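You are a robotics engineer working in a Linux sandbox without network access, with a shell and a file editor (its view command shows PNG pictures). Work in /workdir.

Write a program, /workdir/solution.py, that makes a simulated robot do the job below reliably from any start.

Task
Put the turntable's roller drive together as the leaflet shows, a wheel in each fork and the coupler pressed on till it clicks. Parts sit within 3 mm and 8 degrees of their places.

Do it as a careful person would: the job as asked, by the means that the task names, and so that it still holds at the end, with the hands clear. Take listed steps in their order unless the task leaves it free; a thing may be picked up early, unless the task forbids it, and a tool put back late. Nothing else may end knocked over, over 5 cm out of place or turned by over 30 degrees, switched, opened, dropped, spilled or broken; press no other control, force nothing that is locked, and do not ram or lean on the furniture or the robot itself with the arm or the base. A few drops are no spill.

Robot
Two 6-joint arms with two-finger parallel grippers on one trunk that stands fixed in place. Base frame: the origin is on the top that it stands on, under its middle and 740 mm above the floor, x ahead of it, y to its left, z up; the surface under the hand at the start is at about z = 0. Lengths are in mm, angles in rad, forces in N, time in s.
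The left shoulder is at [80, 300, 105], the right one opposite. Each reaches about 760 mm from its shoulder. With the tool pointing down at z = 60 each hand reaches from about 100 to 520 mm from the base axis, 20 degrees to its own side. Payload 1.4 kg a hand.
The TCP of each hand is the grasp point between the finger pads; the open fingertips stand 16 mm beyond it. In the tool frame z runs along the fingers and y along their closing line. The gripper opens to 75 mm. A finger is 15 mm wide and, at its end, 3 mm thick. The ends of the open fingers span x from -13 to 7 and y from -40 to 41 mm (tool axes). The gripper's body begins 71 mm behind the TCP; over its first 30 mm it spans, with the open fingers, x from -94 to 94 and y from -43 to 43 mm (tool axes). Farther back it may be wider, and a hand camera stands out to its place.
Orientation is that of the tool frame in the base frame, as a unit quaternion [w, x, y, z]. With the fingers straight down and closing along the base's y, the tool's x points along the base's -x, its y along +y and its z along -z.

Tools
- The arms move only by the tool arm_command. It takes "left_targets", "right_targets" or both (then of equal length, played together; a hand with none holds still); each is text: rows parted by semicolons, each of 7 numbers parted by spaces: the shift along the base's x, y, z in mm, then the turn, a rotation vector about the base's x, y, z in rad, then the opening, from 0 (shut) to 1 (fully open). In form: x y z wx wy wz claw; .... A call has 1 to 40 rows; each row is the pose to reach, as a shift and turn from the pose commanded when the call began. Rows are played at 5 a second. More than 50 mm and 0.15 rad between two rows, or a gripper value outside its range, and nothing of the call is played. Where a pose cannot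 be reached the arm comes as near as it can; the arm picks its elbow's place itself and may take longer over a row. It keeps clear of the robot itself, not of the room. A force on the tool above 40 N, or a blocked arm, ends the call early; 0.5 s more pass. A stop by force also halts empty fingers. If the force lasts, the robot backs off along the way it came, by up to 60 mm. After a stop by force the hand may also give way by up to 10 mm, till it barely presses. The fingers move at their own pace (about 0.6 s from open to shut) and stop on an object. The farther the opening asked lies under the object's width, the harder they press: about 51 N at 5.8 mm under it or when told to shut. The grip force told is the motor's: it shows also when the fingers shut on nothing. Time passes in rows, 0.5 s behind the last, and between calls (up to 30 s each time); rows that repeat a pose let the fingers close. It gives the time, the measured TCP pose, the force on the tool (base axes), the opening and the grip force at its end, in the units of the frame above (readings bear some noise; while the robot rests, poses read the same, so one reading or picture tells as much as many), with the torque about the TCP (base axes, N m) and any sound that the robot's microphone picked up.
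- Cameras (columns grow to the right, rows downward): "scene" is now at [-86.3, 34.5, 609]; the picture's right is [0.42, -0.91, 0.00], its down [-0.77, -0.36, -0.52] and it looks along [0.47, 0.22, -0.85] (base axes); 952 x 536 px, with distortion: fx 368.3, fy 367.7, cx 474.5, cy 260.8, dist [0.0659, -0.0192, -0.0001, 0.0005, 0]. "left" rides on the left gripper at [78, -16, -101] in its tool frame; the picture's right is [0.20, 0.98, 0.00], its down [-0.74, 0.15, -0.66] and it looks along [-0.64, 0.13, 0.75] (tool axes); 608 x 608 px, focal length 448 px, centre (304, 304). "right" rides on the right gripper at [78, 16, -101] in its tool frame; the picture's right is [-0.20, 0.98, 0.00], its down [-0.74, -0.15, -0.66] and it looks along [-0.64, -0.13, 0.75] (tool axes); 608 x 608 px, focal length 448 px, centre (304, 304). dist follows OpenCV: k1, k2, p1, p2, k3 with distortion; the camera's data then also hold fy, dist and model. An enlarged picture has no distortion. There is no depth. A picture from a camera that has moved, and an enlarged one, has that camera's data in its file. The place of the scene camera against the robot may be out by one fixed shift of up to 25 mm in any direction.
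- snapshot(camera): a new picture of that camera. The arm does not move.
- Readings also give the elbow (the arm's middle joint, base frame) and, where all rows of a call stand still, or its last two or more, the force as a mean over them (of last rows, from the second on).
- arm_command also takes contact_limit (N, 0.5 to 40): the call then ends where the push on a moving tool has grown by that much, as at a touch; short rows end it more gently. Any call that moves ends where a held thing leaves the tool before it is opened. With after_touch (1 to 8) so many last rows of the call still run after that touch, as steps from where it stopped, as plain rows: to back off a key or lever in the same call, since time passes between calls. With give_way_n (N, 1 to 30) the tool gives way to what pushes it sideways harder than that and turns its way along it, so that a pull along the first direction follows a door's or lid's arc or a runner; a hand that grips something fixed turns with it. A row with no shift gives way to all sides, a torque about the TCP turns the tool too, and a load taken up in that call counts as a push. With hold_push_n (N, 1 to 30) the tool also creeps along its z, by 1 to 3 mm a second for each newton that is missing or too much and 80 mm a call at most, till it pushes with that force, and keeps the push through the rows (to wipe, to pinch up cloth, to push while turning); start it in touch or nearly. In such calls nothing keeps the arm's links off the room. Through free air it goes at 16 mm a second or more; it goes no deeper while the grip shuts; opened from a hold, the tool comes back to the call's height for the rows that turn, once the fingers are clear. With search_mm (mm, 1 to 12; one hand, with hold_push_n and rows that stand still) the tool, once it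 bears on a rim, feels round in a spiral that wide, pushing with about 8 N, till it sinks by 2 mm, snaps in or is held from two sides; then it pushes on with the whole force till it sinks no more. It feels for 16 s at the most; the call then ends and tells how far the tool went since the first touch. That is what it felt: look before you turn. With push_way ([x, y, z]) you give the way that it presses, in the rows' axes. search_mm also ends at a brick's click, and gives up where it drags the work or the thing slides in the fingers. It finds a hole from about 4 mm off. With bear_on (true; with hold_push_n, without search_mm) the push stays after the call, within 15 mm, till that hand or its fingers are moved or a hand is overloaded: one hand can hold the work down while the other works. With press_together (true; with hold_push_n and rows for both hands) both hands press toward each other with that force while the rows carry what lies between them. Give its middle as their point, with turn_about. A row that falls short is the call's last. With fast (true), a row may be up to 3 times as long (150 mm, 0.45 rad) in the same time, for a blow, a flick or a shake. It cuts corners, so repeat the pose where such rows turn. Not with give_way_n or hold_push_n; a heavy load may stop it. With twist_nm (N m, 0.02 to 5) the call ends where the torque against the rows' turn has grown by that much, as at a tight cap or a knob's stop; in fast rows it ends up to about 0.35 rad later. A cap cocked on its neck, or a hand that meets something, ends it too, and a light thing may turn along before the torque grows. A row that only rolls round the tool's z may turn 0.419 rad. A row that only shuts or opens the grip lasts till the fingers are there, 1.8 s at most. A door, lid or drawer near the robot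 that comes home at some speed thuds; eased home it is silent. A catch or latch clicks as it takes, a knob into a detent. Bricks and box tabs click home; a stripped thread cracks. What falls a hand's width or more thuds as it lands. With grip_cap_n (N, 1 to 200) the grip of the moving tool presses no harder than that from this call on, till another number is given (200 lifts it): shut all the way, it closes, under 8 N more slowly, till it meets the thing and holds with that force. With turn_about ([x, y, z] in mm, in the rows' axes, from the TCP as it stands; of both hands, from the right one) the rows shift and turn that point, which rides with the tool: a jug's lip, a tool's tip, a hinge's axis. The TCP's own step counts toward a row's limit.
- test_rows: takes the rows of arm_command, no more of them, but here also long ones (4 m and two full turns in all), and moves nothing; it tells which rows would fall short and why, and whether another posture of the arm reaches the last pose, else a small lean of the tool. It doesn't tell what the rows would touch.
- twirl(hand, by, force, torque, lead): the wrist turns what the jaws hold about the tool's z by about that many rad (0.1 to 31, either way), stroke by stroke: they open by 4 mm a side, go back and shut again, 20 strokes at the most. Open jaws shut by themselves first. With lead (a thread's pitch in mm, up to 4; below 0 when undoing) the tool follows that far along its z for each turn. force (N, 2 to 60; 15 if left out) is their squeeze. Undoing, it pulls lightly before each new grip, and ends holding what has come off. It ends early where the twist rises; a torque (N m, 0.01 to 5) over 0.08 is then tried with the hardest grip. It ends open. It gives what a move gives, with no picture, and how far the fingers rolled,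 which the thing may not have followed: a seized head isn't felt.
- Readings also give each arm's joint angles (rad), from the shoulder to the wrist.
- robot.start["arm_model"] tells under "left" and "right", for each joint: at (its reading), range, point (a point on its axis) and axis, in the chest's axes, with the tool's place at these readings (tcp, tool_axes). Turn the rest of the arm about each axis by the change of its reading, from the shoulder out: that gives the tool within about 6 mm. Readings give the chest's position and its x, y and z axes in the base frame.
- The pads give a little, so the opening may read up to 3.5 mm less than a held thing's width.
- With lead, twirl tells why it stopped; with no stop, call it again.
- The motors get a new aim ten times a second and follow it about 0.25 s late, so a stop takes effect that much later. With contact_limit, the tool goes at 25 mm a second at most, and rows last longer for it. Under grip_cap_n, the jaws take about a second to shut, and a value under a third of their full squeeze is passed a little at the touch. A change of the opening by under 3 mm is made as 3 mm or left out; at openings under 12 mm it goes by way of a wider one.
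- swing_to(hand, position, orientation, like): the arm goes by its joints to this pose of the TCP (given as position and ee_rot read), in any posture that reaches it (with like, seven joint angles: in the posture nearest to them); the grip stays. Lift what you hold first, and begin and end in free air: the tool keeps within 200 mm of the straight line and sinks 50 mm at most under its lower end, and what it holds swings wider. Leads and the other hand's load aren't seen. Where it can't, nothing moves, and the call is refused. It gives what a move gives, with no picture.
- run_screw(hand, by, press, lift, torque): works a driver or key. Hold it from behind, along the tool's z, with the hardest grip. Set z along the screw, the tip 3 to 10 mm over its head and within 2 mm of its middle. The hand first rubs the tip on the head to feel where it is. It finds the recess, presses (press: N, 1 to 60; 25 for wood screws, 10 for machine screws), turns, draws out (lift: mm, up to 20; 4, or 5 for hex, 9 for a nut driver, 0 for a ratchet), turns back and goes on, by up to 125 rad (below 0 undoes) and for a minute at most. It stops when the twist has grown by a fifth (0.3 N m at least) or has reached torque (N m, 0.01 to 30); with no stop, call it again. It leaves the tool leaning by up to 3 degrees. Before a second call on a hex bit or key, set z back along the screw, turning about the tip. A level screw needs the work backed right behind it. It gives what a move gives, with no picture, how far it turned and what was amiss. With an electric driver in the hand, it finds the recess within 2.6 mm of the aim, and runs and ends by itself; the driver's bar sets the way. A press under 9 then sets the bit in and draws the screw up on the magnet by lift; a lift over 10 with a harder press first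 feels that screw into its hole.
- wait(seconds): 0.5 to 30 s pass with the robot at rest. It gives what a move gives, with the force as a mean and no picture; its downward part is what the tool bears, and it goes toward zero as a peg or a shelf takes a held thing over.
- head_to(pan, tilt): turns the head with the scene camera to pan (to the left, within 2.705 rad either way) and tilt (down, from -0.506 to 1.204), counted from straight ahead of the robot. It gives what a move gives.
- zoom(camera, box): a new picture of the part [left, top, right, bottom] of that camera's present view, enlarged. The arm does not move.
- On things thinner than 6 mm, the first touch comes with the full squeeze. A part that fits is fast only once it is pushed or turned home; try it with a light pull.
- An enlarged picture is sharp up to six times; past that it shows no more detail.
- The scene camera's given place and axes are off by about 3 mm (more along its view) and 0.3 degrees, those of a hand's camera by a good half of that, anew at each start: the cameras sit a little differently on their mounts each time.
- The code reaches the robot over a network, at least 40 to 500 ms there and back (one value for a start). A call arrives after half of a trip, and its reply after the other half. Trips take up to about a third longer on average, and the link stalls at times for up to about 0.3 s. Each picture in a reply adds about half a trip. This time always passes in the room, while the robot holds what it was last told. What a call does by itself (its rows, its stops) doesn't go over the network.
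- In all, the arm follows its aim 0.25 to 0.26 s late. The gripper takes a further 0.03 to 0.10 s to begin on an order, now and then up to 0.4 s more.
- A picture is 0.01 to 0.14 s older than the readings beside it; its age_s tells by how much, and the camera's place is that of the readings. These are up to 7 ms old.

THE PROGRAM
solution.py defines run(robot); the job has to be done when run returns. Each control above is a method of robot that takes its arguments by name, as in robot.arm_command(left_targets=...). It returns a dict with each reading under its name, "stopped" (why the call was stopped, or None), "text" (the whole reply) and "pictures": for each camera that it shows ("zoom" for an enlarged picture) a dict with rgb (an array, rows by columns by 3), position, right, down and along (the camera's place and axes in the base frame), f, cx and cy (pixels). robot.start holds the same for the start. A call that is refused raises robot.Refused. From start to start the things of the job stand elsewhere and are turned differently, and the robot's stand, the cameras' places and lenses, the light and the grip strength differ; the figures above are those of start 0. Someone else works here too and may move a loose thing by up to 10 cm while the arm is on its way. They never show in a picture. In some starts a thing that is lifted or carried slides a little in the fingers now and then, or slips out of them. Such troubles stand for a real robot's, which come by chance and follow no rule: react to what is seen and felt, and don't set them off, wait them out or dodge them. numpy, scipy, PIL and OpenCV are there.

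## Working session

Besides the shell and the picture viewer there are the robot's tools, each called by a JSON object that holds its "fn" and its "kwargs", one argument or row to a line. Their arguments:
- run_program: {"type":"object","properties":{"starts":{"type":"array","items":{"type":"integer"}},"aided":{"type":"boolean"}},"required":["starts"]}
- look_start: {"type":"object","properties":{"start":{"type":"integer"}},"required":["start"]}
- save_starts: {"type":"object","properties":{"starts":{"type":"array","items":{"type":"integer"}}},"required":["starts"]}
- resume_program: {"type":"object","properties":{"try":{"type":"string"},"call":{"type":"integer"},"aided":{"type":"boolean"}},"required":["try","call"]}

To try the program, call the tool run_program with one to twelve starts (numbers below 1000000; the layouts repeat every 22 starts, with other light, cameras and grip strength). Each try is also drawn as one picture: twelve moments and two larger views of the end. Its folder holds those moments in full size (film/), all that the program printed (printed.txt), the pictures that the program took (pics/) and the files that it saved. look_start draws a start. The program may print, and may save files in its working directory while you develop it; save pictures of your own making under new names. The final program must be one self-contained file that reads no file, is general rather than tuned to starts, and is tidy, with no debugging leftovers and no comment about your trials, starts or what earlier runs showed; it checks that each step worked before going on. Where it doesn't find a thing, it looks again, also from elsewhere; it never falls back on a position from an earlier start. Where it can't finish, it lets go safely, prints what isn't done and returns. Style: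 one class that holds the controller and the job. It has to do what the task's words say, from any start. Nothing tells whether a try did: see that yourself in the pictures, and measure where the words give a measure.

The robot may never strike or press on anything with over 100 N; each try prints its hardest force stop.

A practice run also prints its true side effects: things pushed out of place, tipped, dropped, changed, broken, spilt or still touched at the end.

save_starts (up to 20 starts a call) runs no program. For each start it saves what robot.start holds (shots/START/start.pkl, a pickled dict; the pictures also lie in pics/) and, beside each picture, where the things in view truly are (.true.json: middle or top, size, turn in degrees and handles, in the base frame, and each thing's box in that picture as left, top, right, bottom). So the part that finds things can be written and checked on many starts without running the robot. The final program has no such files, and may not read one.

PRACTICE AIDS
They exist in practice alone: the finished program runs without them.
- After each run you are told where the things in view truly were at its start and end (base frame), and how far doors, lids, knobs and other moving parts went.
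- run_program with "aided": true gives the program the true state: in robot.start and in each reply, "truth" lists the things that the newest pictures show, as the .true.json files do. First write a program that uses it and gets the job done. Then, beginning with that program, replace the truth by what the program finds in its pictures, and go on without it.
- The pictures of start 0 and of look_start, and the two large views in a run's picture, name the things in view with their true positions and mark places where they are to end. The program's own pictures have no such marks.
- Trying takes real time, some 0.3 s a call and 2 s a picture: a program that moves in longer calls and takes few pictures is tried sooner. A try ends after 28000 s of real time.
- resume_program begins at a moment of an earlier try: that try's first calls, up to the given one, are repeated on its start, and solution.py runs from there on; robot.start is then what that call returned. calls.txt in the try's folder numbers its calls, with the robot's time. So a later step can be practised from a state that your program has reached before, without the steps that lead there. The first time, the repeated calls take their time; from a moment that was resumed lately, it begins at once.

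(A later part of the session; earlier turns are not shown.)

View /workdir/dev/a.png

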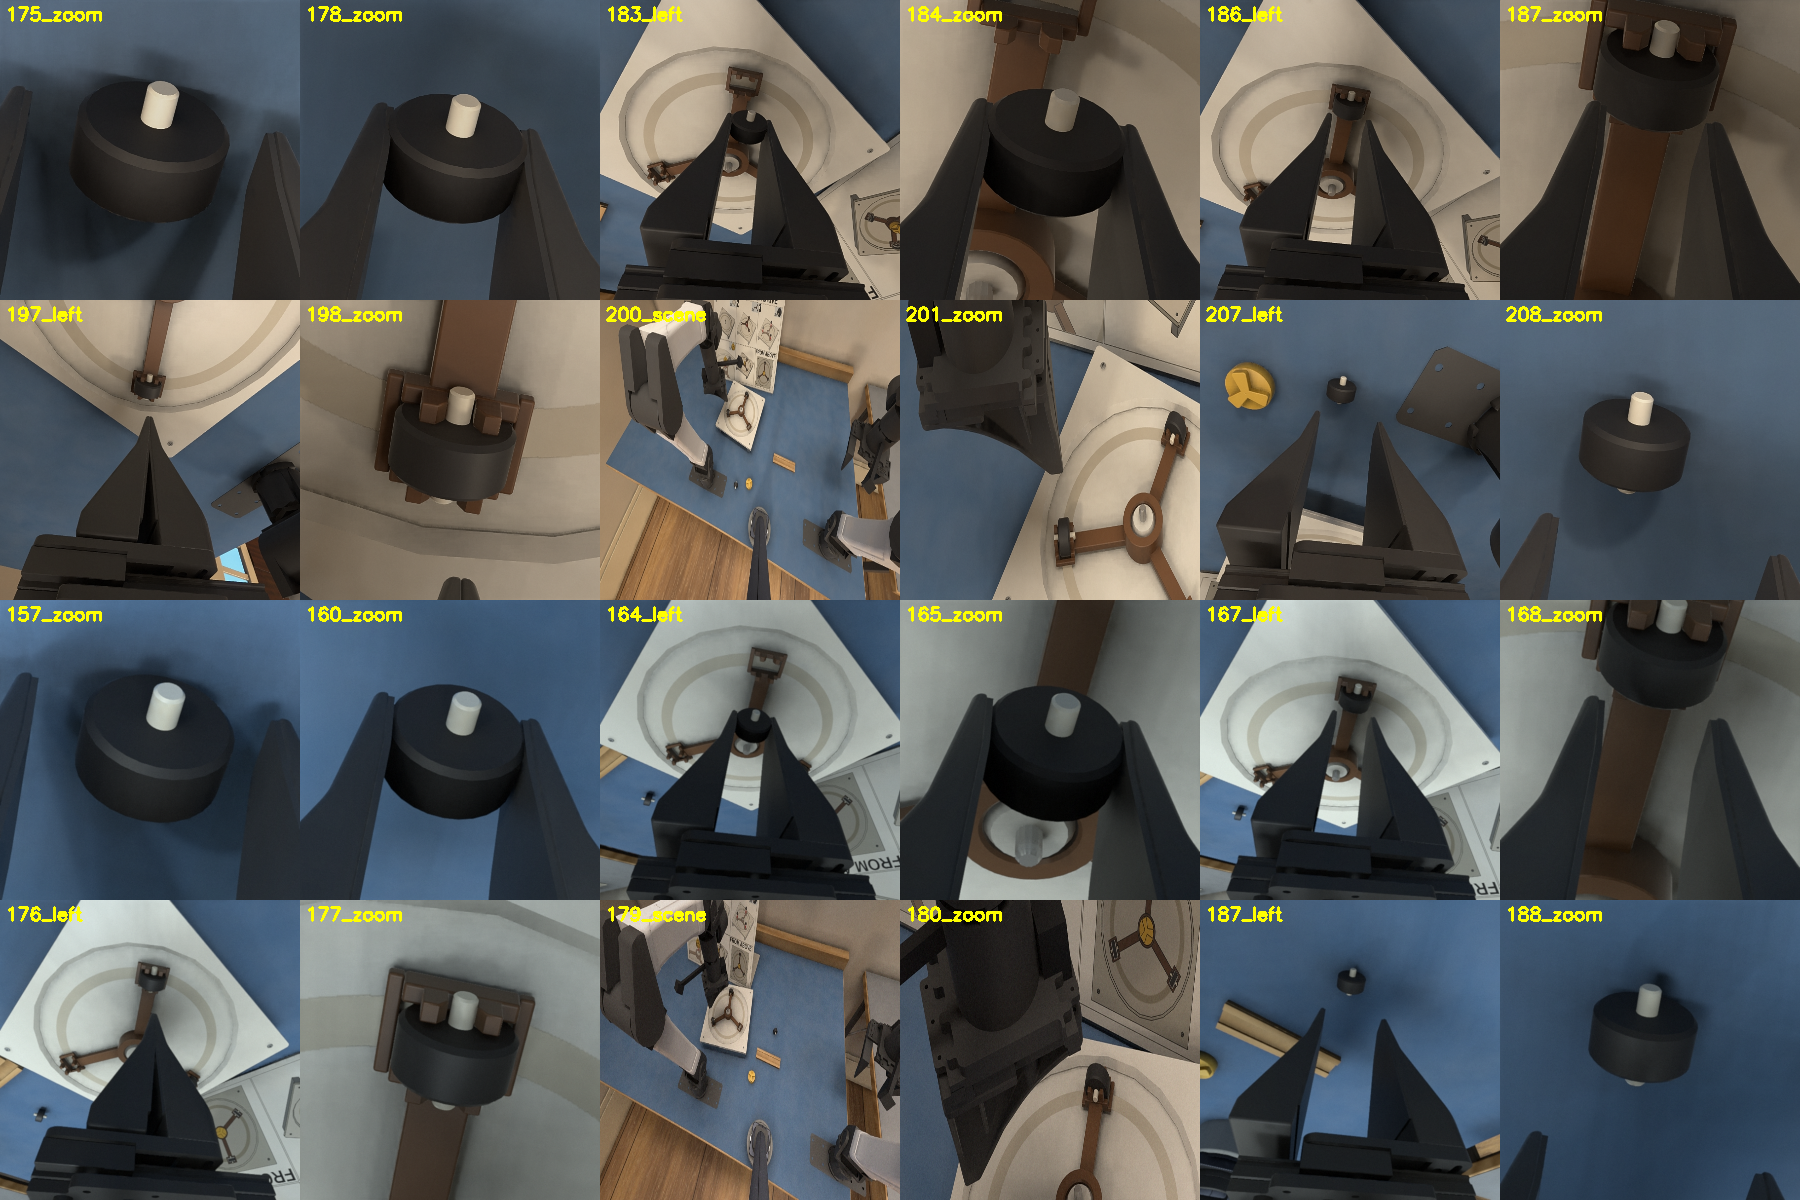

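{"fn": "run_program", "kwargs": {
  "starts": [166,167,168,169,170,171,172,173,174,175,182,186],
  "aided": false
}}

```text
start 166: the program ran to its end; ended at 422 s after 328 calls; force stops 0; side effects: none; picture: runs/035_start166/film.png
truly, at the start (base frame, mm): turntable plinth middle [341.0, 291.0, 30.0], turned 95.0 degrees; roller guide middle [232.0, 621.0, 8.0], turned -51.0 degrees; turntable wheel middle [131.0, -41.0, 11.0], turned -161.0 degrees; turntable wheel middle [347.0, 94.0, 11.0], turned 175.0 degrees; turntable wheel middle [118.0, 86.0, 11.0], turned 154.0 degrees; drive coupler middle [340.0, 26.0, 9.0], turned 63.0 degrees; leaflet middle [591.0, 382.0, 133.0], turned -89.0 degrees; wheel rest middle [232.0, 15.0, 4.0], turned -90.0 degrees
truly, at the end (base frame, mm): turntable plinth middle [331.0, 244.0, 30.0], turned 95.0 degrees; roller guide middle [347.0, 246.0, 42.0], turned -85.0 degrees; turntable wheel middle [411.0, 252.0, 45.0], turned -175.0 degrees; turntable wheel middle [284.0, 310.0, 45.0], turned 125.0 degrees; turntable wheel middle [298.0, 172.0, 45.0], turned 65.0 degrees; drive coupler middle [331.0, 244.0, 60.0], turned 155.0 degrees; wheel rest middle [232.0, 15.0, 4.0], turned -90.0 degrees; leaflet middle [591.0, 382.0, 133.0], turned -89.0 degrees

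start 167: the program ran to its end; ended at 344 s after 284 calls; force stops 0; side effects: none; picture: runs/035_start167/film.png
truly, at the start (base frame, mm): turntable plinth middle [317.0, 285.0, 30.0], turned -92.0 degrees; roller guide middle [284.0, 572.0, 8.0], turned -165.0 degrees; turntable wheel middle [296.0, 15.0, 11.0], turned 41.0 degrees; turntable wheel middle [184.0, 63.0, 11.0], turned 109.0 degrees; turntable wheel middle [308.0, 59.0, 11.0], turned 177.0 degrees; drive coupler middle [189.0, 131.0, 9.0], turned 87.0 degrees; leaflet middle [575.0, 327.0, 133.0], turned -88.0 degrees; wheel rest middle [232.0, 15.0, 4.0], turned -90.0 degrees
truly, at the end (base frame, mm): turntable plinth middle [317.0, 285.0, 30.0], turned -92.0 degrees; roller guide middle [309.0, 300.0, 42.0], turned 27.0 degrees; turntable wheel middle [397.0, 281.0, 45.0], turned 177.0 degrees; turntable wheel middle [273.0, 218.0, 45.0], turned -123.0 degrees; turntable wheel middle [280.0, 357.0, 45.0], turned 117.0 degrees; drive coupler middle [317.0, 285.0, 60.0], turned 29.0 degrees; wheel rest middle [232.0, 15.0, 4.0], turned -90.0 degrees; leaflet middle [575.0, 327.0, 133.0], turned -88.0 degrees

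start 168: the program ran to its end; ended at 501 s after 338 calls; force stops 0; side effects: none; picture: runs/035_start168/film.png
truly, at the start (base frame, mm): turntable plinth middle [353.0, 203.0, 30.0], turned -93.0 degrees; roller guide middle [351.0, 455.0, 8.0], turned 12.0 degrees; turntable wheel middle [398.0, 32.0, 11.0], turned -165.0 degrees; turntable wheel middle [182.0, 113.0, 11.0], turned 129.0 degrees; turntable wheel middle [463.0, 20.0, 11.0], turned 170.0 degrees; drive coupler middle [227.0, -208.0, 9.0], turned 142.0 degrees; leaflet middle [602.0, 217.0, 133.0], turned -89.0 degrees; wheel rest middle [232.0, -85.0, 4.0], turned -90.0 degrees
truly, at the end (base frame, mm): turntable plinth middle [353.0, 203.0, 30.0], turned -93.0 degrees; roller guide middle [346.0, 217.0, 42.0], turned 25.0 degrees; turntable wheel middle [433.0, 196.0, 45.0], turned 176.0 degrees; turntable wheel middle [307.0, 136.0, 45.0], turned -124.0 degrees; turntable wheel middle [318.0, 275.0, 45.0], turned -65.0 degrees; drive coupler middle [353.0, 203.0, 60.0], turned 147.0 degrees; wheel rest middle [232.0, -85.0, 4.0], turned -90.0 degrees
Trying again, as the wheel is no longer where it was seen.

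start 169: the program ran to its end; ended at 340 s after 318 calls; force stops 0; side effects: none; picture: runs/035_start169/film.png
truly, at the start (base frame, mm): turntable plinth middle [278.0, 327.0, 30.0], turned -88.0 degrees; roller guide middle [343.0, 609.0, 8.0], turned 135.0 degrees; turntable wheel middle [375.0, 165.0, 11.0], turned 157.0 degrees; turntable wheel middle [433.0, 94.0, 11.0], turned -58.0 degrees; turntable wheel middle [133.0, -36.0, 11.0], turned -52.0 degrees; drive coupler middle [171.0, 91.0, 9.0], turned -59.0 degrees; leaflet middle [595.0, 418.0, 133.0], turned -90.0 degrees; wheel rest middle [232.0, 15.0, 4.0], turned -90.0 degrees
truly, at the end (base frame, mm): turntable plinth middle [367.0, 327.0, 30.0], turned -89.0 degrees; roller guide middle [359.0, 312.0, 42.0], turned 150.0 degrees; turntable wheel middle [447.0, 327.0, 45.0], turned -180.0 degrees; turntable wheel middle [327.0, 257.0, 45.0], turned 59.0 degrees; turntable wheel middle [326.0, 396.0, 45.0], turned -60.0 degrees; drive coupler middle [367.0, 327.0, 60.0], turned -89.0 degrees; wheel rest middle [232.0, 15.0, 4.0], turned -90.0 degrees; leaflet middle [595.0, 418.0, 133.0], turned -90.0 degrees

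start 170: the program ran to its end; ended at 371 s after 297 calls; force stops 0; side effects: none; picture: runs/035_start170/film.png
truly, at the start (base frame, mm): turntable plinth middle [302.0, 268.0, 30.0], turned -83.0 degrees; roller guide middle [305.0, 518.0, 8.0], turned -161.0 degrees; turntable wheel middle [330.0, 44.0, 11.0], turned 139.0 degrees; turntable wheel middle [167.0, 101.0, 11.0], turned 62.0 degrees; turntable wheel middle [421.0, -19.0, 11.0], turned -147.0 degrees; drive coupler middle [353.0, -52.0, 9.0], turned 131.0 degrees; leaflet middle [593.0, 285.0, 133.0], turned -92.0 degrees; wheel rest middle [229.0, 14.0, 4.0], turned -109.0 degrees
truly, at the end (base frame, mm): turntable plinth middle [302.0, 268.0, 30.0], turned -83.0 degrees; roller guide middle [295.0, 253.0, 42.0], turned 156.0 degrees; turntable wheel middle [254.0, 333.0, 45.0], turned 126.0 degrees; turntable wheel middle [268.0, 194.0, 45.0], turned 66.0 degrees; turntable wheel middle [381.0, 276.0, 45.0], turned 6.0 degrees; drive coupler middle [302.0, 268.0, 60.0], turned -84.0 degrees; wheel rest middle [229.0, 14.0, 4.0], turned -109.0 degrees; leaflet middle [593.0, 285.0, 133.0], turned -92.0 degrees

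start 171: the program ran to its end; ended at 522 s after 304 calls; force stops 0; side effects: none; picture: runs/035_start171/film.png
truly, at the start (base frame, mm): turntable plinth middle [341.0, 122.0, 30.0], turned 88.0 degrees; roller guide middle [305.0, 420.0, 8.0], turned 79.0 degrees; turntable wheel middle [148.0, -137.0, 11.0], turned 109.0 degrees; turntable wheel middle [342.0, -150.0, 11.0], turned -173.0 degrees; turntable wheel middle [227.0, -321.0, 11.0], turned 21.0 degrees; drive coupler middle [79.0, -43.0, 9.0], turned 95.0 degrees; wheel rest middle [232.0, -185.0, 4.0], turned -90.0 degrees; leaflet middle [595.0, 122.0, 133.0], turned -87.0 degrees
truly, at the end (base frame, mm): turntable plinth middle [305.0, 201.0, 30.0], turned 88.0 degrees; roller guide middle [297.0, 215.0, 42.0], turned 28.0 degrees; turntable wheel middle [267.0, 270.0, 45.0], turned 119.0 degrees; turntable wheel middle [385.0, 198.0, 45.0], turned -1.0 degrees; turntable wheel middle [263.0, 132.0, 45.0], turned 58.0 degrees; drive coupler middle [305.0, 201.0, 60.0], turned 27.0 degrees; wheel rest middle [232.0, -185.0, 4.0], turned -90.0 degrees
Trying again, as the plinth is not where it was seen.

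start 172: the program ran to its end; ended at 397 s after 334 calls; force stops 0; side effects: none; picture: runs/035_start172/film.png
truly, at the start (base frame, mm): turntable plinth middle [263.0, 278.0, 30.0], turned -106.0 degrees; roller guide middle [161.0, 532.0, 8.0], turned -80.0 degrees; turntable wheel middle [354.0, 19.0, 11.0], turned 38.0 degrees; turntable wheel middle [36.0, 95.0, 11.0], turned 64.0 degrees; turntable wheel middle [326.0, 100.0, 11.0], turned 100.0 degrees; drive coupler middle [103.0, 55.0, 9.0], turned 110.0 degrees; leaflet middle [532.0, 319.0, 133.0], turned -86.0 degrees; wheel rest middle [182.0, -35.0, 4.0], turned -90.0 degrees
truly, at the end (base frame, mm): turntable plinth middle [263.0, 278.0, 30.0], turned -106.0 degrees; roller guide middle [279.0, 273.0, 42.0], turned -107.0 degrees; turntable wheel middle [340.0, 254.0, 45.0], turned -17.0 degrees; turntable wheel middle [246.0, 356.0, 45.0], turned 103.0 degrees; turntable wheel middle [204.0, 222.0, 45.0], turned -137.0 degrees; drive coupler middle [263.0, 278.0, 60.0], turned 134.0 degrees; wheel rest middle [182.0, -35.0, 4.0], turned -90.0 degrees; leaflet middle [532.0, 319.0, 133.0], turned -86.0 degrees

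start 173: the program ran to its end; ended at 506 s after 285 calls; force stops 0; side effects: none; picture: runs/035_start173/film.png
truly, at the start (base frame, mm): turntable plinth middle [267.0, 170.0, 30.0], turned -90.0 degrees; roller guide middle [311.0, 432.0, 8.0], turned 58.0 degrees; turntable wheel middle [272.0, 6.0, 11.0], turned 67.0 degrees; turntable wheel middle [89.0, -146.0, 11.0], turned -39.0 degrees; turntable wheel middle [131.0, -16.0, 11.0], turned -164.0 degrees; drive coupler middle [322.0, -57.0, 9.0], turned -118.0 degrees; leaflet middle [548.0, 212.0, 133.0], turned -89.0 degrees; wheel rest middle [182.0, -135.0, 4.0], turned -90.0 degrees
truly, at the end (base frame, mm): turntable plinth middle [267.0, 170.0, 30.0], turned -90.0 degrees; roller guide middle [258.0, 185.0, 42.0], turned 30.0 degrees; turntable wheel middle [226.0, 101.0, 45.0], turned 60.0 degrees; turntable wheel middle [347.0, 170.0, 45.0], turned 0.0 degrees; turntable wheel middle [227.0, 239.0, 45.0], turned 120.0 degrees; drive coupler middle [267.0, 170.0, 60.0], turned -90.0 degrees; wheel rest middle [182.0, -135.0, 4.0], turned -90.0 degrees; leaflet middle [548.0, 212.0, 133.0], turned -89.0 degrees
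Trying again, as the roller guide slipped out of the fingers.

start 174: the program ran to its end; ended at 414 s after 288 calls; force stops 0; side effects: none; picture: runs/035_start174/film.png
truly, at the start (base frame, mm): turntable plinth middle [235.0, 281.0, 30.0], turned -90.0 degrees; roller guide middle [150.0, 552.0, 8.0], turned 133.0 degrees; turntable wheel middle [99.0, -81.0, 11.0], turned -2.0 degrees; turntable wheel middle [150.0, 81.0, 11.0], turned -67.0 degrees; turntable wheel middle [175.0, -147.0, 11.0], turned 16.0 degrees; drive coupler middle [311.0, -29.0, 9.0], turned -119.0 degrees; leaflet middle [514.0, 302.0, 133.0], turned -98.0 degrees; wheel rest middle [232.0, -85.0, 4.0], turned -90.0 degrees
truly, at the end (base frame, mm): turntable plinth middle [235.0, 281.0, 30.0], turned -90.0 degrees; roller guide middle [227.0, 296.0, 42.0], turned 29.0 degrees; turntable wheel middle [315.0, 281.0, 45.0], turned -1.0 degrees; turntable wheel middle [195.0, 212.0, 45.0], turned -121.0 degrees; turntable wheel middle [197.0, 351.0, 45.0], turned -61.0 degrees; drive coupler middle [235.0, 281.0, 60.0], turned 29.0 degrees; wheel rest middle [232.0, -85.0, 4.0], turned -90.0 degrees; leaflet middle [514.0, 302.0, 133.0], turned -98.0 degrees

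start 175: the program ran to its end; ended at 575 s after 369 calls; force stops 0; side effects: none; picture: runs/035_start175/film.png
truly, at the start (base frame, mm): turntable plinth middle [289.0, 331.0, 30.0], turned 92.0 degrees; roller guide middle [310.0, 643.0, 8.0], turned 97.0 degrees; turntable wheel middle [163.0, -15.0, 11.0], turned -128.0 degrees; turntable wheel middle [52.0, 158.0, 11.0], turned -38.0 degrees; turntable wheel middle [310.0, 166.0, 11.0], turned -76.0 degrees; drive coupler middle [136.0, 114.0, 9.0], turned 156.0 degrees; leaflet middle [554.0, 338.0, 133.0], turned -97.0 degrees; wheel rest middle [232.0, 15.0, 4.0], turned -90.0 degrees
truly, at the end (base frame, mm): turntable plinth middle [289.0, 331.0, 30.0], turned 92.0 degrees; roller guide middle [282.0, 316.0, 42.0], turned 153.0 degrees; turntable wheel middle [369.0, 335.0, 45.0], turned 3.0 degrees; turntable wheel middle [253.0, 259.0, 45.0], turned 63.0 degrees; turntable wheel middle [246.0, 398.0, 45.0], turned -57.0 degrees; drive coupler middle [289.0, 331.0, 60.0], turned 151.0 degrees; wheel rest middle [232.0, 15.0, 4.0], turned -90.0 degrees; leaflet middle [554.0, 338.0, 133.0], turned -97.0 degrees
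Trying again, as the left arm has no clear posture for its next step.

start 182: the program ran to its end; ended at 405 s after 280 calls; force stops 0; side effects: none; picture: runs/035_start182/film.png
truly, at the start (base frame, mm): turntable plinth middle [319.0, -170.0, 30.0], turned -47.0 degrees; roller guide middle [200.0, 84.0, 8.0], turned -178.0 degrees; turntable wheel middle [555.0, -363.0, 11.0], turned -101.0 degrees; turntable wheel middle [399.0, -317.0, 11.0], turned -93.0 degrees; drive coupler middle [487.0, -280.0, 9.0], turned -109.0 degrees; wheel rest middle [507.0, -462.0, 4.0], turned -45.0 degrees; leaflet middle [609.0, -65.0, 133.0], turned -43.0 degrees
truly, at the end (base frame, mm): turntable plinth middle [319.0, -170.0, 30.0], turned -47.0 degrees; roller guide middle [322.0, -187.0, 42.0], turned -168.0 degrees; turntable wheel middle [335.0, -249.0, 45.0], turned 102.0 degrees; turntable wheel middle [243.0, -146.0, 45.0], turned 162.0 degrees; turntable wheel middle [379.0, -117.0, 45.0], turned -138.0 degrees; drive coupler middle [319.0, -170.0, 60.0], turned -47.0 degrees; wheel rest middle [507.0, -462.0, 4.0], turned -45.0 degrees

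start 186: the program ran to its end; ended at 419 s after 353 calls; force stops 0; side effects: none; picture: runs/035_start186/film.png
truly, at the start (base frame, mm): turntable plinth middle [302.0, -223.0, 30.0], turned 140.0 degrees; roller guide middle [183.0, 51.0, 8.0], turned 65.0 degrees; turntable wheel middle [588.0, -367.0, 11.0], turned 175.0 degrees; turntable wheel middle [436.0, -321.0, 11.0], turned 177.0 degrees; turntable wheel middle [417.0, -569.0, 11.0], turned 100.0 degrees; drive coupler middle [648.0, -404.0, 9.0], turned 73.0 degrees; leaflet middle [570.0, -93.0, 133.0], turned -54.0 degrees; wheel rest middle [507.0, -462.0, 4.0], turned -45.0 degrees
truly, at the end (base frame, mm): turntable plinth middle [288.0, -181.0, 30.0], turned 140.0 degrees; roller guide middle [272.0, -177.0, 42.0], turned 79.0 degrees; turntable wheel middle [313.0, -256.0, 45.0], turned 109.0 degrees; turntable wheel middle [342.0, -120.0, 45.0], turned -131.0 degrees; turntable wheel middle [209.0, -164.0, 45.0], turned 169.0 degrees; drive coupler middle [288.0, -181.0, 60.0], turned 80.0 degrees; wheel rest middle [507.0, -462.0, 4.0], turned -45.0 degrees
```

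```bash
cd /workdir; grep -l -E "slipped|made out" runs/*/printed.txt | while read f; do d=$(dirname $f); if [ -f $d/log.txt ] && grep -q "DROP TROUBLE" $d/log.txt; then continue; fi; echo "$d: $(grep -E 'slipped|made out' $f | sed 's/Trying again, as //' | tr '\n' ' ' | head -c 250)"; done
```

```text
runs/012_start1: the wheel is not to be made out in the fingers 
runs/020_start2: the wheel slipped out of the fingers. 
runs/020_start8: the wheel slipped out of the fingers. 
runs/022_start14: the coupler slipped out of the fingers. 
runs/022_start18: the wheel slipped out of the fingers. the wheel slipped out of the fingers. the wheel slipped out of the fingers. 
runs/022_start2: the wheel slipped out of the fingers. 
runs/024_start18: the roller guide slipped out of the fingers. the wheel slipped out of the fingers. 
runs/024_start4: the wheel slipped out of the fingers. 
runs/026_start115: the wheel slipped out of the fingers. 
runs/026_start119: the roller guide slipped out of the fingers. 
runs/034_start163: the wheel is not to be made out in the fingers. the wheel slipped out of the fingers. 
runs/034_start165: the wheel is not to be made out in the fingers. the wheel slipped out of the fingers. 
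runs/035_start173: the roller guide slipped out of the fingers. 
```

View /workdir/runs/035_start173/film.png

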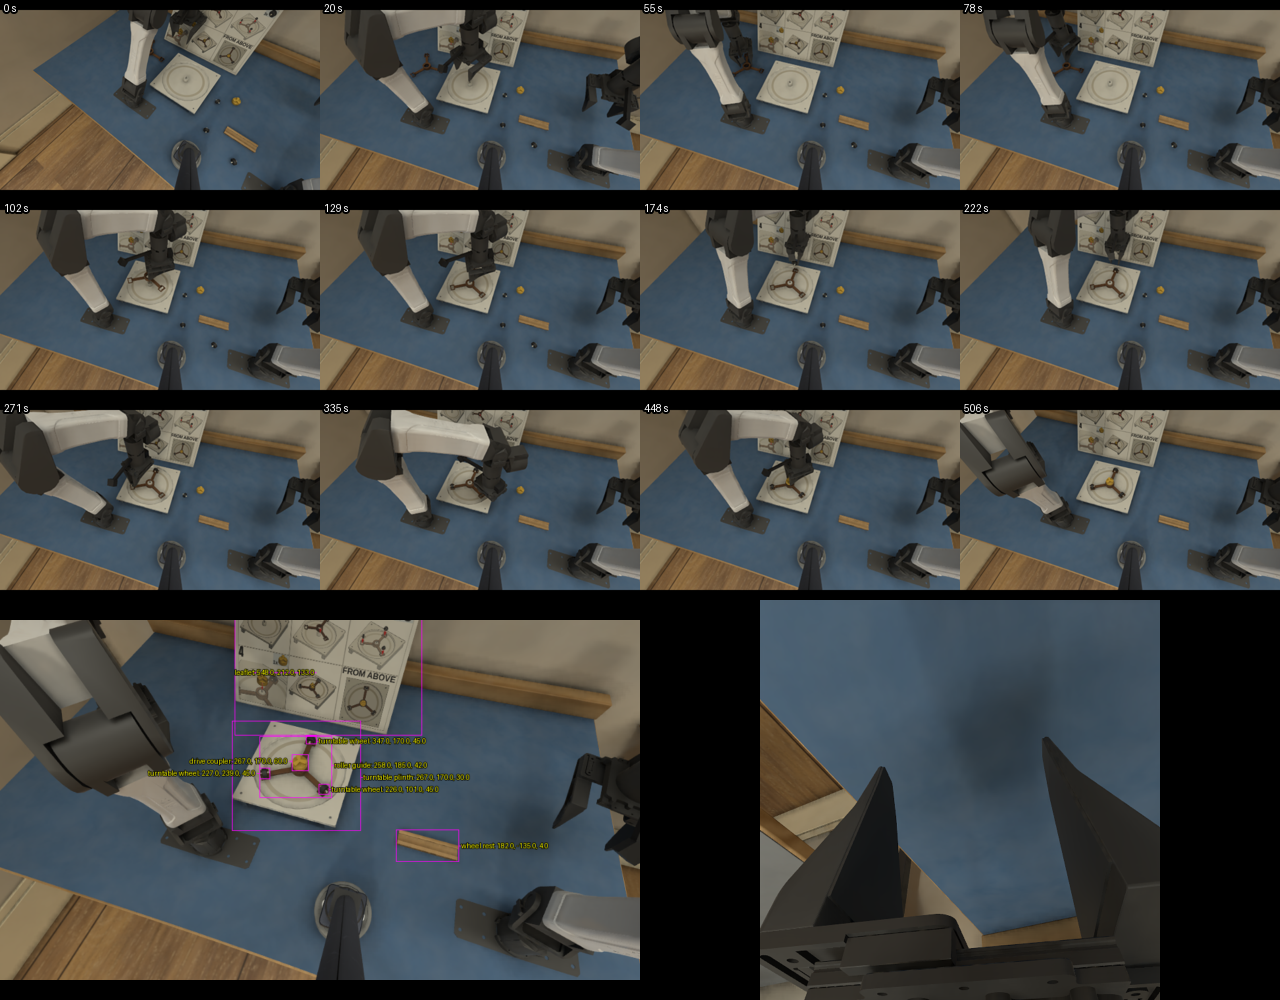

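```bash
cd /workdir && grep -n -E "wait" runs/035_start173/calls.txt; ls runs/035_start173/pics | grep png | tr '\n' ' ' | head -c 900; echo; sed -n 40,85p runs/035_start173/calls.txt | tr '\n' ';'
```

```text
35:35 62.0 s wait
000_left.png 000_right.png 000_scene.png 010_scene.png 014_left.png 015_zoom.png 016_left.png 021_scene.png 022_zoom.png 023_zoom.png 024_zoom.png 030_left.png 031_zoom.png 035_zoom.png 037_zoom.png 039_zoom.png 048_left.png 049_zoom.png 050_zoom.png 056_left.png 057_zoom.png 061_zoom.png 063_zoom.png 066_zoom.png 070_zoom.png 074_left.png 075_zoom.png 077_left.png 078_zoom.png 081_left.png 082_zoom.png 091_left.png 092_zoom.png 095_scene.png 096_zoom.png 097_zoom.png 098_zoom.png 103_left.png 104_zoom.png 108_zoom.png 110_zoom.png 115_zoom.png 119_zoom.png 123_left.png 124_zoom.png 128_left.png 130_zoom.png 134_left.png 135_zoom.png 139_left.png 140_zoom.png 143_left.png 144_zoom.png 152_left.png 153_zoom.png 156_scene.png 157_zoom.png 158_zoom.png 159_zoom.png 164_left.png 165_zoom.png 168_zoom.png 170_zoom.png 175_zoom.png 178_zoom.png 181_zoom.png 186_left.png 187_zoom.png 189_left.p
40 68.7 s zoom;41 71.7 s arm_command;42 72.8 s test_rows;43 77.5 s arm_command;44 78.1 s snapshot;45 79.3 s zoom;46 81.2 s test_rows;47 83.1 s arm_command;48 83.6 s zoom;49 85.5 s arm_command;50 86.2 s zoom;51 88.2 s arm_command;52 88.8 s zoom;53 91.4 s arm_command;54 93.3 s arm_command;55 93.9 s zoom;56 95.1 s test_rows;57 101.8 s arm_command;58 102.4 s snapshot;59 103.2 s zoom;60 105.0 s arm_command;61 105.7 s snapshot;62 106.5 s zoom;63 108.3 s arm_command;64 108.9 s snapshot;65 109.8 s zoom;66 110.6 s test_rows;67 115.9 s arm_command;68 116.6 s test_rows;69 122.6 s arm_command;70 124.1 s arm_command;71 126.0 s arm_command;72 126.5 s snapshot;73 127.4 s zoom;74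 129.4 s head_to;75 129.9 s snapshot;76 131.1 s zoom;77 132.6 s zoom;78 133.9 s zoom;79 136.6 s arm_command;80 137.7 s test_rows;81 143.5 s arm_command;82 144.1 s snapshot;83 145.2 s zoom;84 146.6 s test_rows;85 148.0 s arm_command;
```

{"fn": "run_program", "kwargs": {
  "starts": [2200,2201,2202,2203,2204,2205,2206,2207,2208,2209,2210,2211],
  "aided": false
}}

```text
start 2200: the program ran to its end; ended at 518 s after 670 calls; force stops 0; side effects: none; picture: runs/036_start2200/film.png
truly, at the start (base frame, mm): turntable plinth middle [242.0, 268.0, 30.0], turned 91.0 degrees; roller guide middle [229.0, 569.0, 8.0], turned -133.0 degrees; turntable wheel middle [317.0, 15.0, 11.0], turned -171.0 degrees; turntable wheel middle [315.0, 70.0, 11.0], turned 103.0 degrees; turntable wheel middle [104.0, 40.0, 11.0], turned -72.0 degrees; drive coupler middle [-15.0, 126.0, 9.0], turned 73.0 degrees; leaflet middle [514.0, 340.0, 133.0], turned -100.0 degrees; wheel rest middle [182.0, -35.0, 4.0], turned -90.0 degrees
truly, at the end (base frame, mm): turntable plinth middle [242.0, 268.0, 30.0], turned 91.0 degrees; roller guide middle [234.0, 253.0, 42.0], turned 151.0 degrees; turntable wheel middle [323.0, 269.0, 45.0], turned -179.0 degrees; turntable wheel middle [203.0, 197.0, 45.0], turned 61.0 degrees; turntable wheel middle [201.0, 336.0, 45.0], turned 120.0 degrees; drive coupler middle [242.0, 268.0, 60.0], turned 31.0 degrees; wheel rest middle [182.0, -35.0, 4.0], turned -90.0 degrees; leaflet middle [514.0, 340.0, 133.0], turned -100.0 degrees
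Trying again, as the wheel slipped out of the fingers.
Trying again, as the left arm has no clear posture for its next step.

start 2201: the program ran to its end; ended at 509 s after 473 calls; force stops 0; side effects: none; picture: runs/036_start2201/film.png
truly, at the start (base frame, mm): turntable plinth middle [323.0, 360.0, 30.0], turned -80.0 degrees; roller guide middle [353.0, 619.0, 8.0], turned 25.0 degrees; turntable wheel middle [308.0, 21.0, 11.0], turned 44.0 degrees; turntable wheel middle [206.0, 163.0, 11.0], turned -41.0 degrees; drive coupler middle [394.0, 78.0, 9.0], turned 179.0 degrees; wheel rest middle [232.0, 15.0, 4.0], turned -90.0 degrees
truly, at the end (base frame, mm): turntable plinth middle [323.0, 360.0, 30.0], turned -80.0 degrees; roller guide middle [312.0, 373.0, 42.0], turned 40.0 degrees; turntable wheel middle [402.0, 375.0, 45.0], turned -170.0 degrees; turntable wheel middle [296.0, 284.0, 45.0], turned -109.0 degrees; turntable wheel middle [271.0, 421.0, 45.0], turned -50.0 degrees; drive coupler middle [323.0, 360.0, 60.0], turned 160.0 degrees; wheel rest middle [232.0, 15.0, 4.0], turned -90.0 degrees; leaflet middle [589.0, 344.0, 133.0], turned -89.0 degrees
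Trying again, as the wheel slipped out of the fingers.
Trying again, as the left arm was stopped: out of reach.
Trying again, as the wheel slipped out of the fingers.
Trying again, as the coupler is no longer where it was seen.

start 2202: the program ran to its end; ended at 477 s after 395 calls; force stops 0; side effects: none; picture: runs/036_start2202/film.png
truly, at the start (base frame, mm): turntable plinth middle [265.0, -218.0, 30.0], turned 73.0 degrees; roller guide middle [221.0, 85.0, 8.0], turned -140.0 degrees; turntable wheel middle [362.0, -496.0, 11.0], turned -20.0 degrees; turntable wheel middle [317.0, -509.0, 11.0], turned 63.0 degrees; turntable wheel middle [94.0, -538.0, 11.0], turned 124.0 degrees; drive coupler middle [95.0, -428.0, 9.0], turned -171.0 degrees; wheel rest middle [232.0, -485.0, 4.0], turned -90.0 degrees; leaflet middle [575.0, -94.0, 133.0], turned -81.0 degrees
truly, at the end (base frame, mm): turntable plinth middle [265.0, -218.0, 30.0], turned 73.0 degrees; roller guide middle [253.0, -229.0, 42.0], turned 133.0 degrees; turntable wheel middle [206.0, -272.0, 45.0], turned 43.0 degrees; turntable wheel middle [248.0, -140.0, 45.0], turned -77.0 degrees; turntable wheel middle [342.0, -242.0, 45.0], turned 163.0 degrees; drive coupler middle [265.0, -218.0, 60.0], turned -108.0 degrees; wheel rest middle [232.0, -485.0, 4.0], turned -90.0 degrees
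Trying again, as the right arm has no clear posture for its next step.

start 2203: the program ran to its end; ended at 404 s after 289 calls; force stops 0; side effects: none; picture: runs/036_start2203/film.png
truly, at the start (base frame, mm): turntable plinth middle [315.0, 259.0, 30.0], turned -98.0 degrees; roller guide middle [247.0, 548.0, 8.0], turned 101.0 degrees; turntable wheel middle [88.0, 36.0, 11.0], turned 41.0 degrees; turntable wheel middle [373.0, -129.0, 11.0], turned -4.0 degrees; turntable wheel middle [255.0, 60.0, 11.0], turned -4.0 degrees; drive coupler middle [285.0, -46.0, 9.0], turned -101.0 degrees; leaflet middle [588.0, 300.0, 133.0], turned -90.0 degrees; wheel rest middle [232.0, -85.0, 4.0], turned -90.0 degrees
truly, at the end (base frame, mm): turntable plinth middle [315.0, 259.0, 30.0], turned -98.0 degrees; roller guide middle [305.0, 246.0, 42.0], turned 141.0 degrees; turntable wheel middle [264.0, 197.0, 45.0], turned 51.0 degrees; turntable wheel middle [394.0, 246.0, 45.0], turned -9.0 degrees; turntable wheel middle [288.0, 334.0, 45.0], turned -69.0 degrees; drive coupler middle [315.0, 259.0, 60.0], turned -97.0 degrees; wheel rest middle [232.0, -85.0, 4.0], turned -90.0 degrees; leaflet middle [588.0, 300.0, 133.0], turned -90.0 degrees

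start 2204: the program ran to its end; ended at 493 s after 353 calls; force stops 0; side effects: none; picture: runs/036_start2204/film.png
truly, at the start (base frame, mm): turntable plinth middle [295.0, 224.0, 30.0], turned -91.0 degrees; roller guide middle [124.0, 484.0, 8.0], turned 60.0 degrees; turntable wheel middle [103.0, 102.0, 11.0], turned 63.0 degrees; turntable wheel middle [164.0, 70.0, 11.0], turned 124.0 degrees; turntable wheel middle [435.0, 77.0, 11.0], turned -61.0 degrees; drive coupler middle [434.0, -180.0, 9.0], turned 116.0 degrees; leaflet middle [596.0, 154.0, 133.0], turned -89.0 degrees; wheel rest middle [232.0, -85.0, 4.0], turned -90.0 degrees
truly, at the end (base frame, mm): turntable plinth middle [295.0, 224.0, 30.0], turned -91.0 degrees; roller guide middle [312.0, 223.0, 42.0], turned -93.0 degrees; turntable wheel middle [376.0, 219.0, 45.0], turned 177.0 degrees; turntable wheel middle [252.0, 156.0, 45.0], turned 56.0 degrees; turntable wheel middle [258.0, 295.0, 45.0], turned -63.0 degrees; drive coupler middle [295.0, 224.0, 60.0], turned 151.0 degrees; wheel rest middle [232.0, -85.0, 4.0], turned -90.0 degrees
Trying again, as the wheel is no longer where it was seen.

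start 2205: the program ran to its end; ended at 461 s after 295 calls; force stops 0; side effects: none; picture: runs/036_start2205/film.png
truly, at the start (base frame, mm): turntable plinth middle [278.0, 264.0, 30.0], turned 87.0 degrees; roller guide middle [264.0, 528.0, 8.0], turned -142.0 degrees; turntable wheel middle [281.0, -205.0, 11.0], turned 130.0 degrees; turntable wheel middle [149.0, 54.0, 11.0], turned 37.0 degrees; turntable wheel middle [329.0, 37.0, 11.0], turned 174.0 degrees; drive coupler middle [278.0, 67.0, 9.0], turned -93.0 degrees; leaflet middle [595.0, 199.0, 133.0], turned -91.0 degrees; wheel rest middle [232.0, -85.0, 4.0], turned -90.0 degrees
truly, at the end (base frame, mm): turntable plinth middle [278.0, 264.0, 30.0], turned 87.0 degrees; roller guide middle [295.0, 262.0, 42.0], turned -94.0 degrees; turntable wheel middle [244.0, 335.0, 45.0], turned 116.0 degrees; turntable wheel middle [234.0, 197.0, 45.0], turned 56.0 degrees; turntable wheel middle [359.0, 258.0, 45.0], turned 176.0 degrees; drive coupler middle [278.0, 264.0, 60.0], turned -93.0 degrees; wheel rest middle [232.0, -85.0, 4.0], turned -90.0 degrees

start 2206: the program ran to its end; ended at 408 s after 280 calls; force stops 0; side effects: none; picture: runs/036_start2206/film.png
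truly, at the start (base frame, mm): turntable plinth middle [319.0, -170.0, 30.0], turned -47.0 degrees; roller guide middle [200.0, 84.0, 8.0], turned -178.0 degrees; turntable wheel middle [555.0, -363.0, 11.0], turned -101.0 degrees; turntable wheel middle [399.0, -317.0, 11.0], turned -93.0 degrees; drive coupler middle [487.0, -280.0, 9.0], turned -109.0 degrees; wheel rest middle [507.0, -462.0, 4.0], turned -45.0 degrees; leaflet middle [609.0, -65.0, 133.0], turned -43.0 degrees
truly, at the end (base frame, mm): turntable plinth middle [319.0, -170.0, 30.0], turned -47.0 degrees; roller guide middle [323.0, -186.0, 42.0], turned -167.0 degrees; turntable wheel middle [338.0, -247.0, 45.0], turned 103.0 degrees; turntable wheel middle [242.0, -147.0, 45.0], turned 163.0 degrees; turntable wheel middle [376.0, -115.0, 45.0], turned -137.0 degrees; drive coupler middle [319.0, -170.0, 60.0], turned -47.0 degrees; wheel rest middle [507.0, -462.0, 4.0], turned -45.0 degrees

start 2207: the program ran to its end; ended at 345 s after 271 calls; force stops 0; side effects: none; picture: runs/036_start2207/film.png
truly, at the start (base frame, mm): turntable plinth middle [329.0, 248.0, 30.0], turned -78.0 degrees; roller guide middle [351.0, 542.0, 8.0], turned 4.0 degrees; turntable wheel middle [221.0, 79.0, 11.0], turned 59.0 degrees; turntable wheel middle [292.0, -165.0, 11.0], turned 35.0 degrees; turntable wheel middle [331.0, 82.0, 11.0], turned -20.0 degrees; drive coupler middle [331.0, -38.0, 9.0], turned -6.0 degrees; leaflet middle [600.0, 214.0, 133.0], turned -89.0 degrees; wheel rest middle [232.0, -85.0, 4.0], turned -90.0 degrees
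truly, at the end (base frame, mm): turntable plinth middle [329.0, 248.0, 30.0], turned -78.0 degrees; roller guide middle [318.0, 261.0, 42.0], turned 40.0 degrees; turntable wheel middle [302.0, 174.0, 45.0], turned 70.0 degrees; turntable wheel middle [278.0, 310.0, 45.0], turned 131.0 degrees; turntable wheel middle [407.0, 262.0, 45.0], turned 10.0 degrees; drive coupler middle [329.0, 248.0, 60.0], turned 42.0 degrees; wheel rest middle [232.0, -85.0, 4.0], turned -90.0 degrees

start 2208: the program ran to its end; ended at 333 s after 258 calls; force stops 0; side effects: none; picture: runs/036_start2208/film.png
truly, at the start (base frame, mm): turntable plinth middle [241.0, 236.0, 30.0], turned 177.0 degrees; roller guide middle [201.0, 563.0, 8.0], turned -32.0 degrees; turntable wheel middle [83.0, 94.0, 11.0], turned -25.0 degrees; turntable wheel middle [122.0, -3.0, 11.0], turned 12.0 degrees; turntable wheel middle [330.0, 0.0, 11.0], turned -1.0 degrees; drive coupler middle [-41.0, 96.0, 9.0], turned -141.0 degrees; leaflet middle [551.0, 288.0, 133.0], turned -89.0 degrees; wheel rest middle [182.0, -35.0, 4.0], turned -90.0 degrees
truly, at the end (base frame, mm): turntable plinth middle [241.0, 236.0, 30.0], turned 177.0 degrees; roller guide middle [257.0, 235.0, 42.0], turned -92.0 degrees; turntable wheel middle [198.0, 167.0, 45.0], turned -122.0 degrees; turntable wheel middle [202.0, 306.0, 45.0], turned -62.0 degrees; turntable wheel middle [320.0, 234.0, 45.0], turned -2.0 degrees; drive coupler middle [241.0, 236.0, 60.0], turned 27.0 degrees; wheel rest middle [182.0, -35.0, 4.0], turned -90.0 degrees; leaflet middle [551.0, 288.0, 133.0], turned -89.0 degrees

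start 2209: the program ran to its end; ended at 395 s after 324 calls; force stops 0; side effects: none; picture: runs/036_start2209/film.png
truly, at the start (base frame, mm): turntable plinth middle [332.0, 201.0, 30.0], turned -97.0 degrees; roller guide middle [263.0, 525.0, 8.0], turned 59.0 degrees; turntable wheel middle [80.0, 146.0, 11.0], turned 11.0 degrees; turntable wheel middle [141.0, 8.0, 11.0], turned 12.0 degrees; turntable wheel middle [430.0, -50.0, 11.0], turned 177.0 degrees; drive coupler middle [105.0, 81.0, 9.0], turned -34.0 degrees; leaflet middle [587.0, 248.0, 133.0], turned -86.0 degrees; wheel rest middle [232.0, -85.0, 4.0], turned -90.0 degrees
truly, at the end (base frame, mm): turntable plinth middle [332.0, 201.0, 30.0], turned -97.0 degrees; roller guide middle [326.0, 217.0, 42.0], turned 21.0 degrees; turntable wheel middle [282.0, 139.0, 45.0], turned 51.0 degrees; turntable wheel middle [302.0, 276.0, 45.0], turned -69.0 degrees; turntable wheel middle [411.0, 190.0, 45.0], turned 171.0 degrees; drive coupler middle [332.0, 201.0, 60.0], turned 23.0 degrees; wheel rest middle [232.0, -85.0, 4.0], turned -90.0 degrees; leaflet middle [587.0, 248.0, 133.0], turned -86.0 degrees

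start 2210: the program ran to its end; ended at 541 s after 380 calls; force stops 0; side effects: none; picture: runs/036_start2210/film.png
truly, at the start (base frame, mm): turntable plinth middle [302.0, -223.0, 30.0], turned 140.0 degrees; roller guide middle [183.0, 51.0, 8.0], turned 65.0 degrees; turntable wheel middle [588.0, -367.0, 11.0], turned 175.0 degrees; turntable wheel middle [436.0, -321.0, 11.0], turned 177.0 degrees; turntable wheel middle [417.0, -569.0, 11.0], turned 100.0 degrees; drive coupler middle [648.0, -404.0, 9.0], turned 73.0 degrees; leaflet middle [570.0, -93.0, 133.0], turned -54.0 degrees; wheel rest middle [507.0, -462.0, 4.0], turned -45.0 degrees
truly, at the end (base frame, mm): turntable plinth middle [302.0, -223.0, 30.0], turned 140.0 degrees; roller guide middle [312.0, -210.0, 42.0], turned -39.0 degrees; turntable wheel middle [222.0, -210.0, 45.0], turned -9.0 degrees; turntable wheel middle [353.0, -161.0, 45.0], turned -129.0 degrees; turntable wheel middle [330.0, -297.0, 45.0], turned 111.0 degrees; drive coupler middle [302.0, -223.0, 60.0], turned 80.0 degrees; wheel rest middle [507.0, -462.0, 4.0], turned -45.0 degrees

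start 2211: the program ran to its end; ended at 416 s after 310 calls; force stops 0; side effects: none; picture: runs/036_start2211/film.png
truly, at the start (base frame, mm): turntable plinth middle [296.0, 248.0, 30.0], turned 8.0 degrees; roller guide middle [259.0, 500.0, 8.0], turned -27.0 degrees; turntable wheel middle [457.0, 67.0, 11.0], turned 143.0 degrees; turntable wheel middle [340.0, 67.0, 11.0], turned 175.0 degrees; turntable wheel middle [327.0, -1.0, 11.0], turned -154.0 degrees; drive coupler middle [152.0, 77.0, 9.0], turned -177.0 degrees; leaflet middle [552.0, 380.0, 133.0], turned -94.0 degrees; wheel rest middle [232.0, 15.0, 4.0], turned -90.0 degrees
truly, at the end (base frame, mm): turntable plinth middle [276.0, 201.0, 30.0], turned 8.0 degrees; roller guide middle [266.0, 213.0, 42.0], turned 39.0 degrees; turntable wheel middle [247.0, 126.0, 45.0], turned 68.0 degrees; turntable wheel middle [226.0, 263.0, 45.0], turned 129.0 degrees; turntable wheel middle [355.0, 212.0, 45.0], turned -171.0 degrees; drive coupler middle [276.0, 201.0, 60.0], turned -82.0 degrees; leaflet middle [552.0, 380.0, 133.0], turned -94.0 degrees; wheel rest middle [232.0, 15.0, 4.0], turned -90.0 degrees
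```

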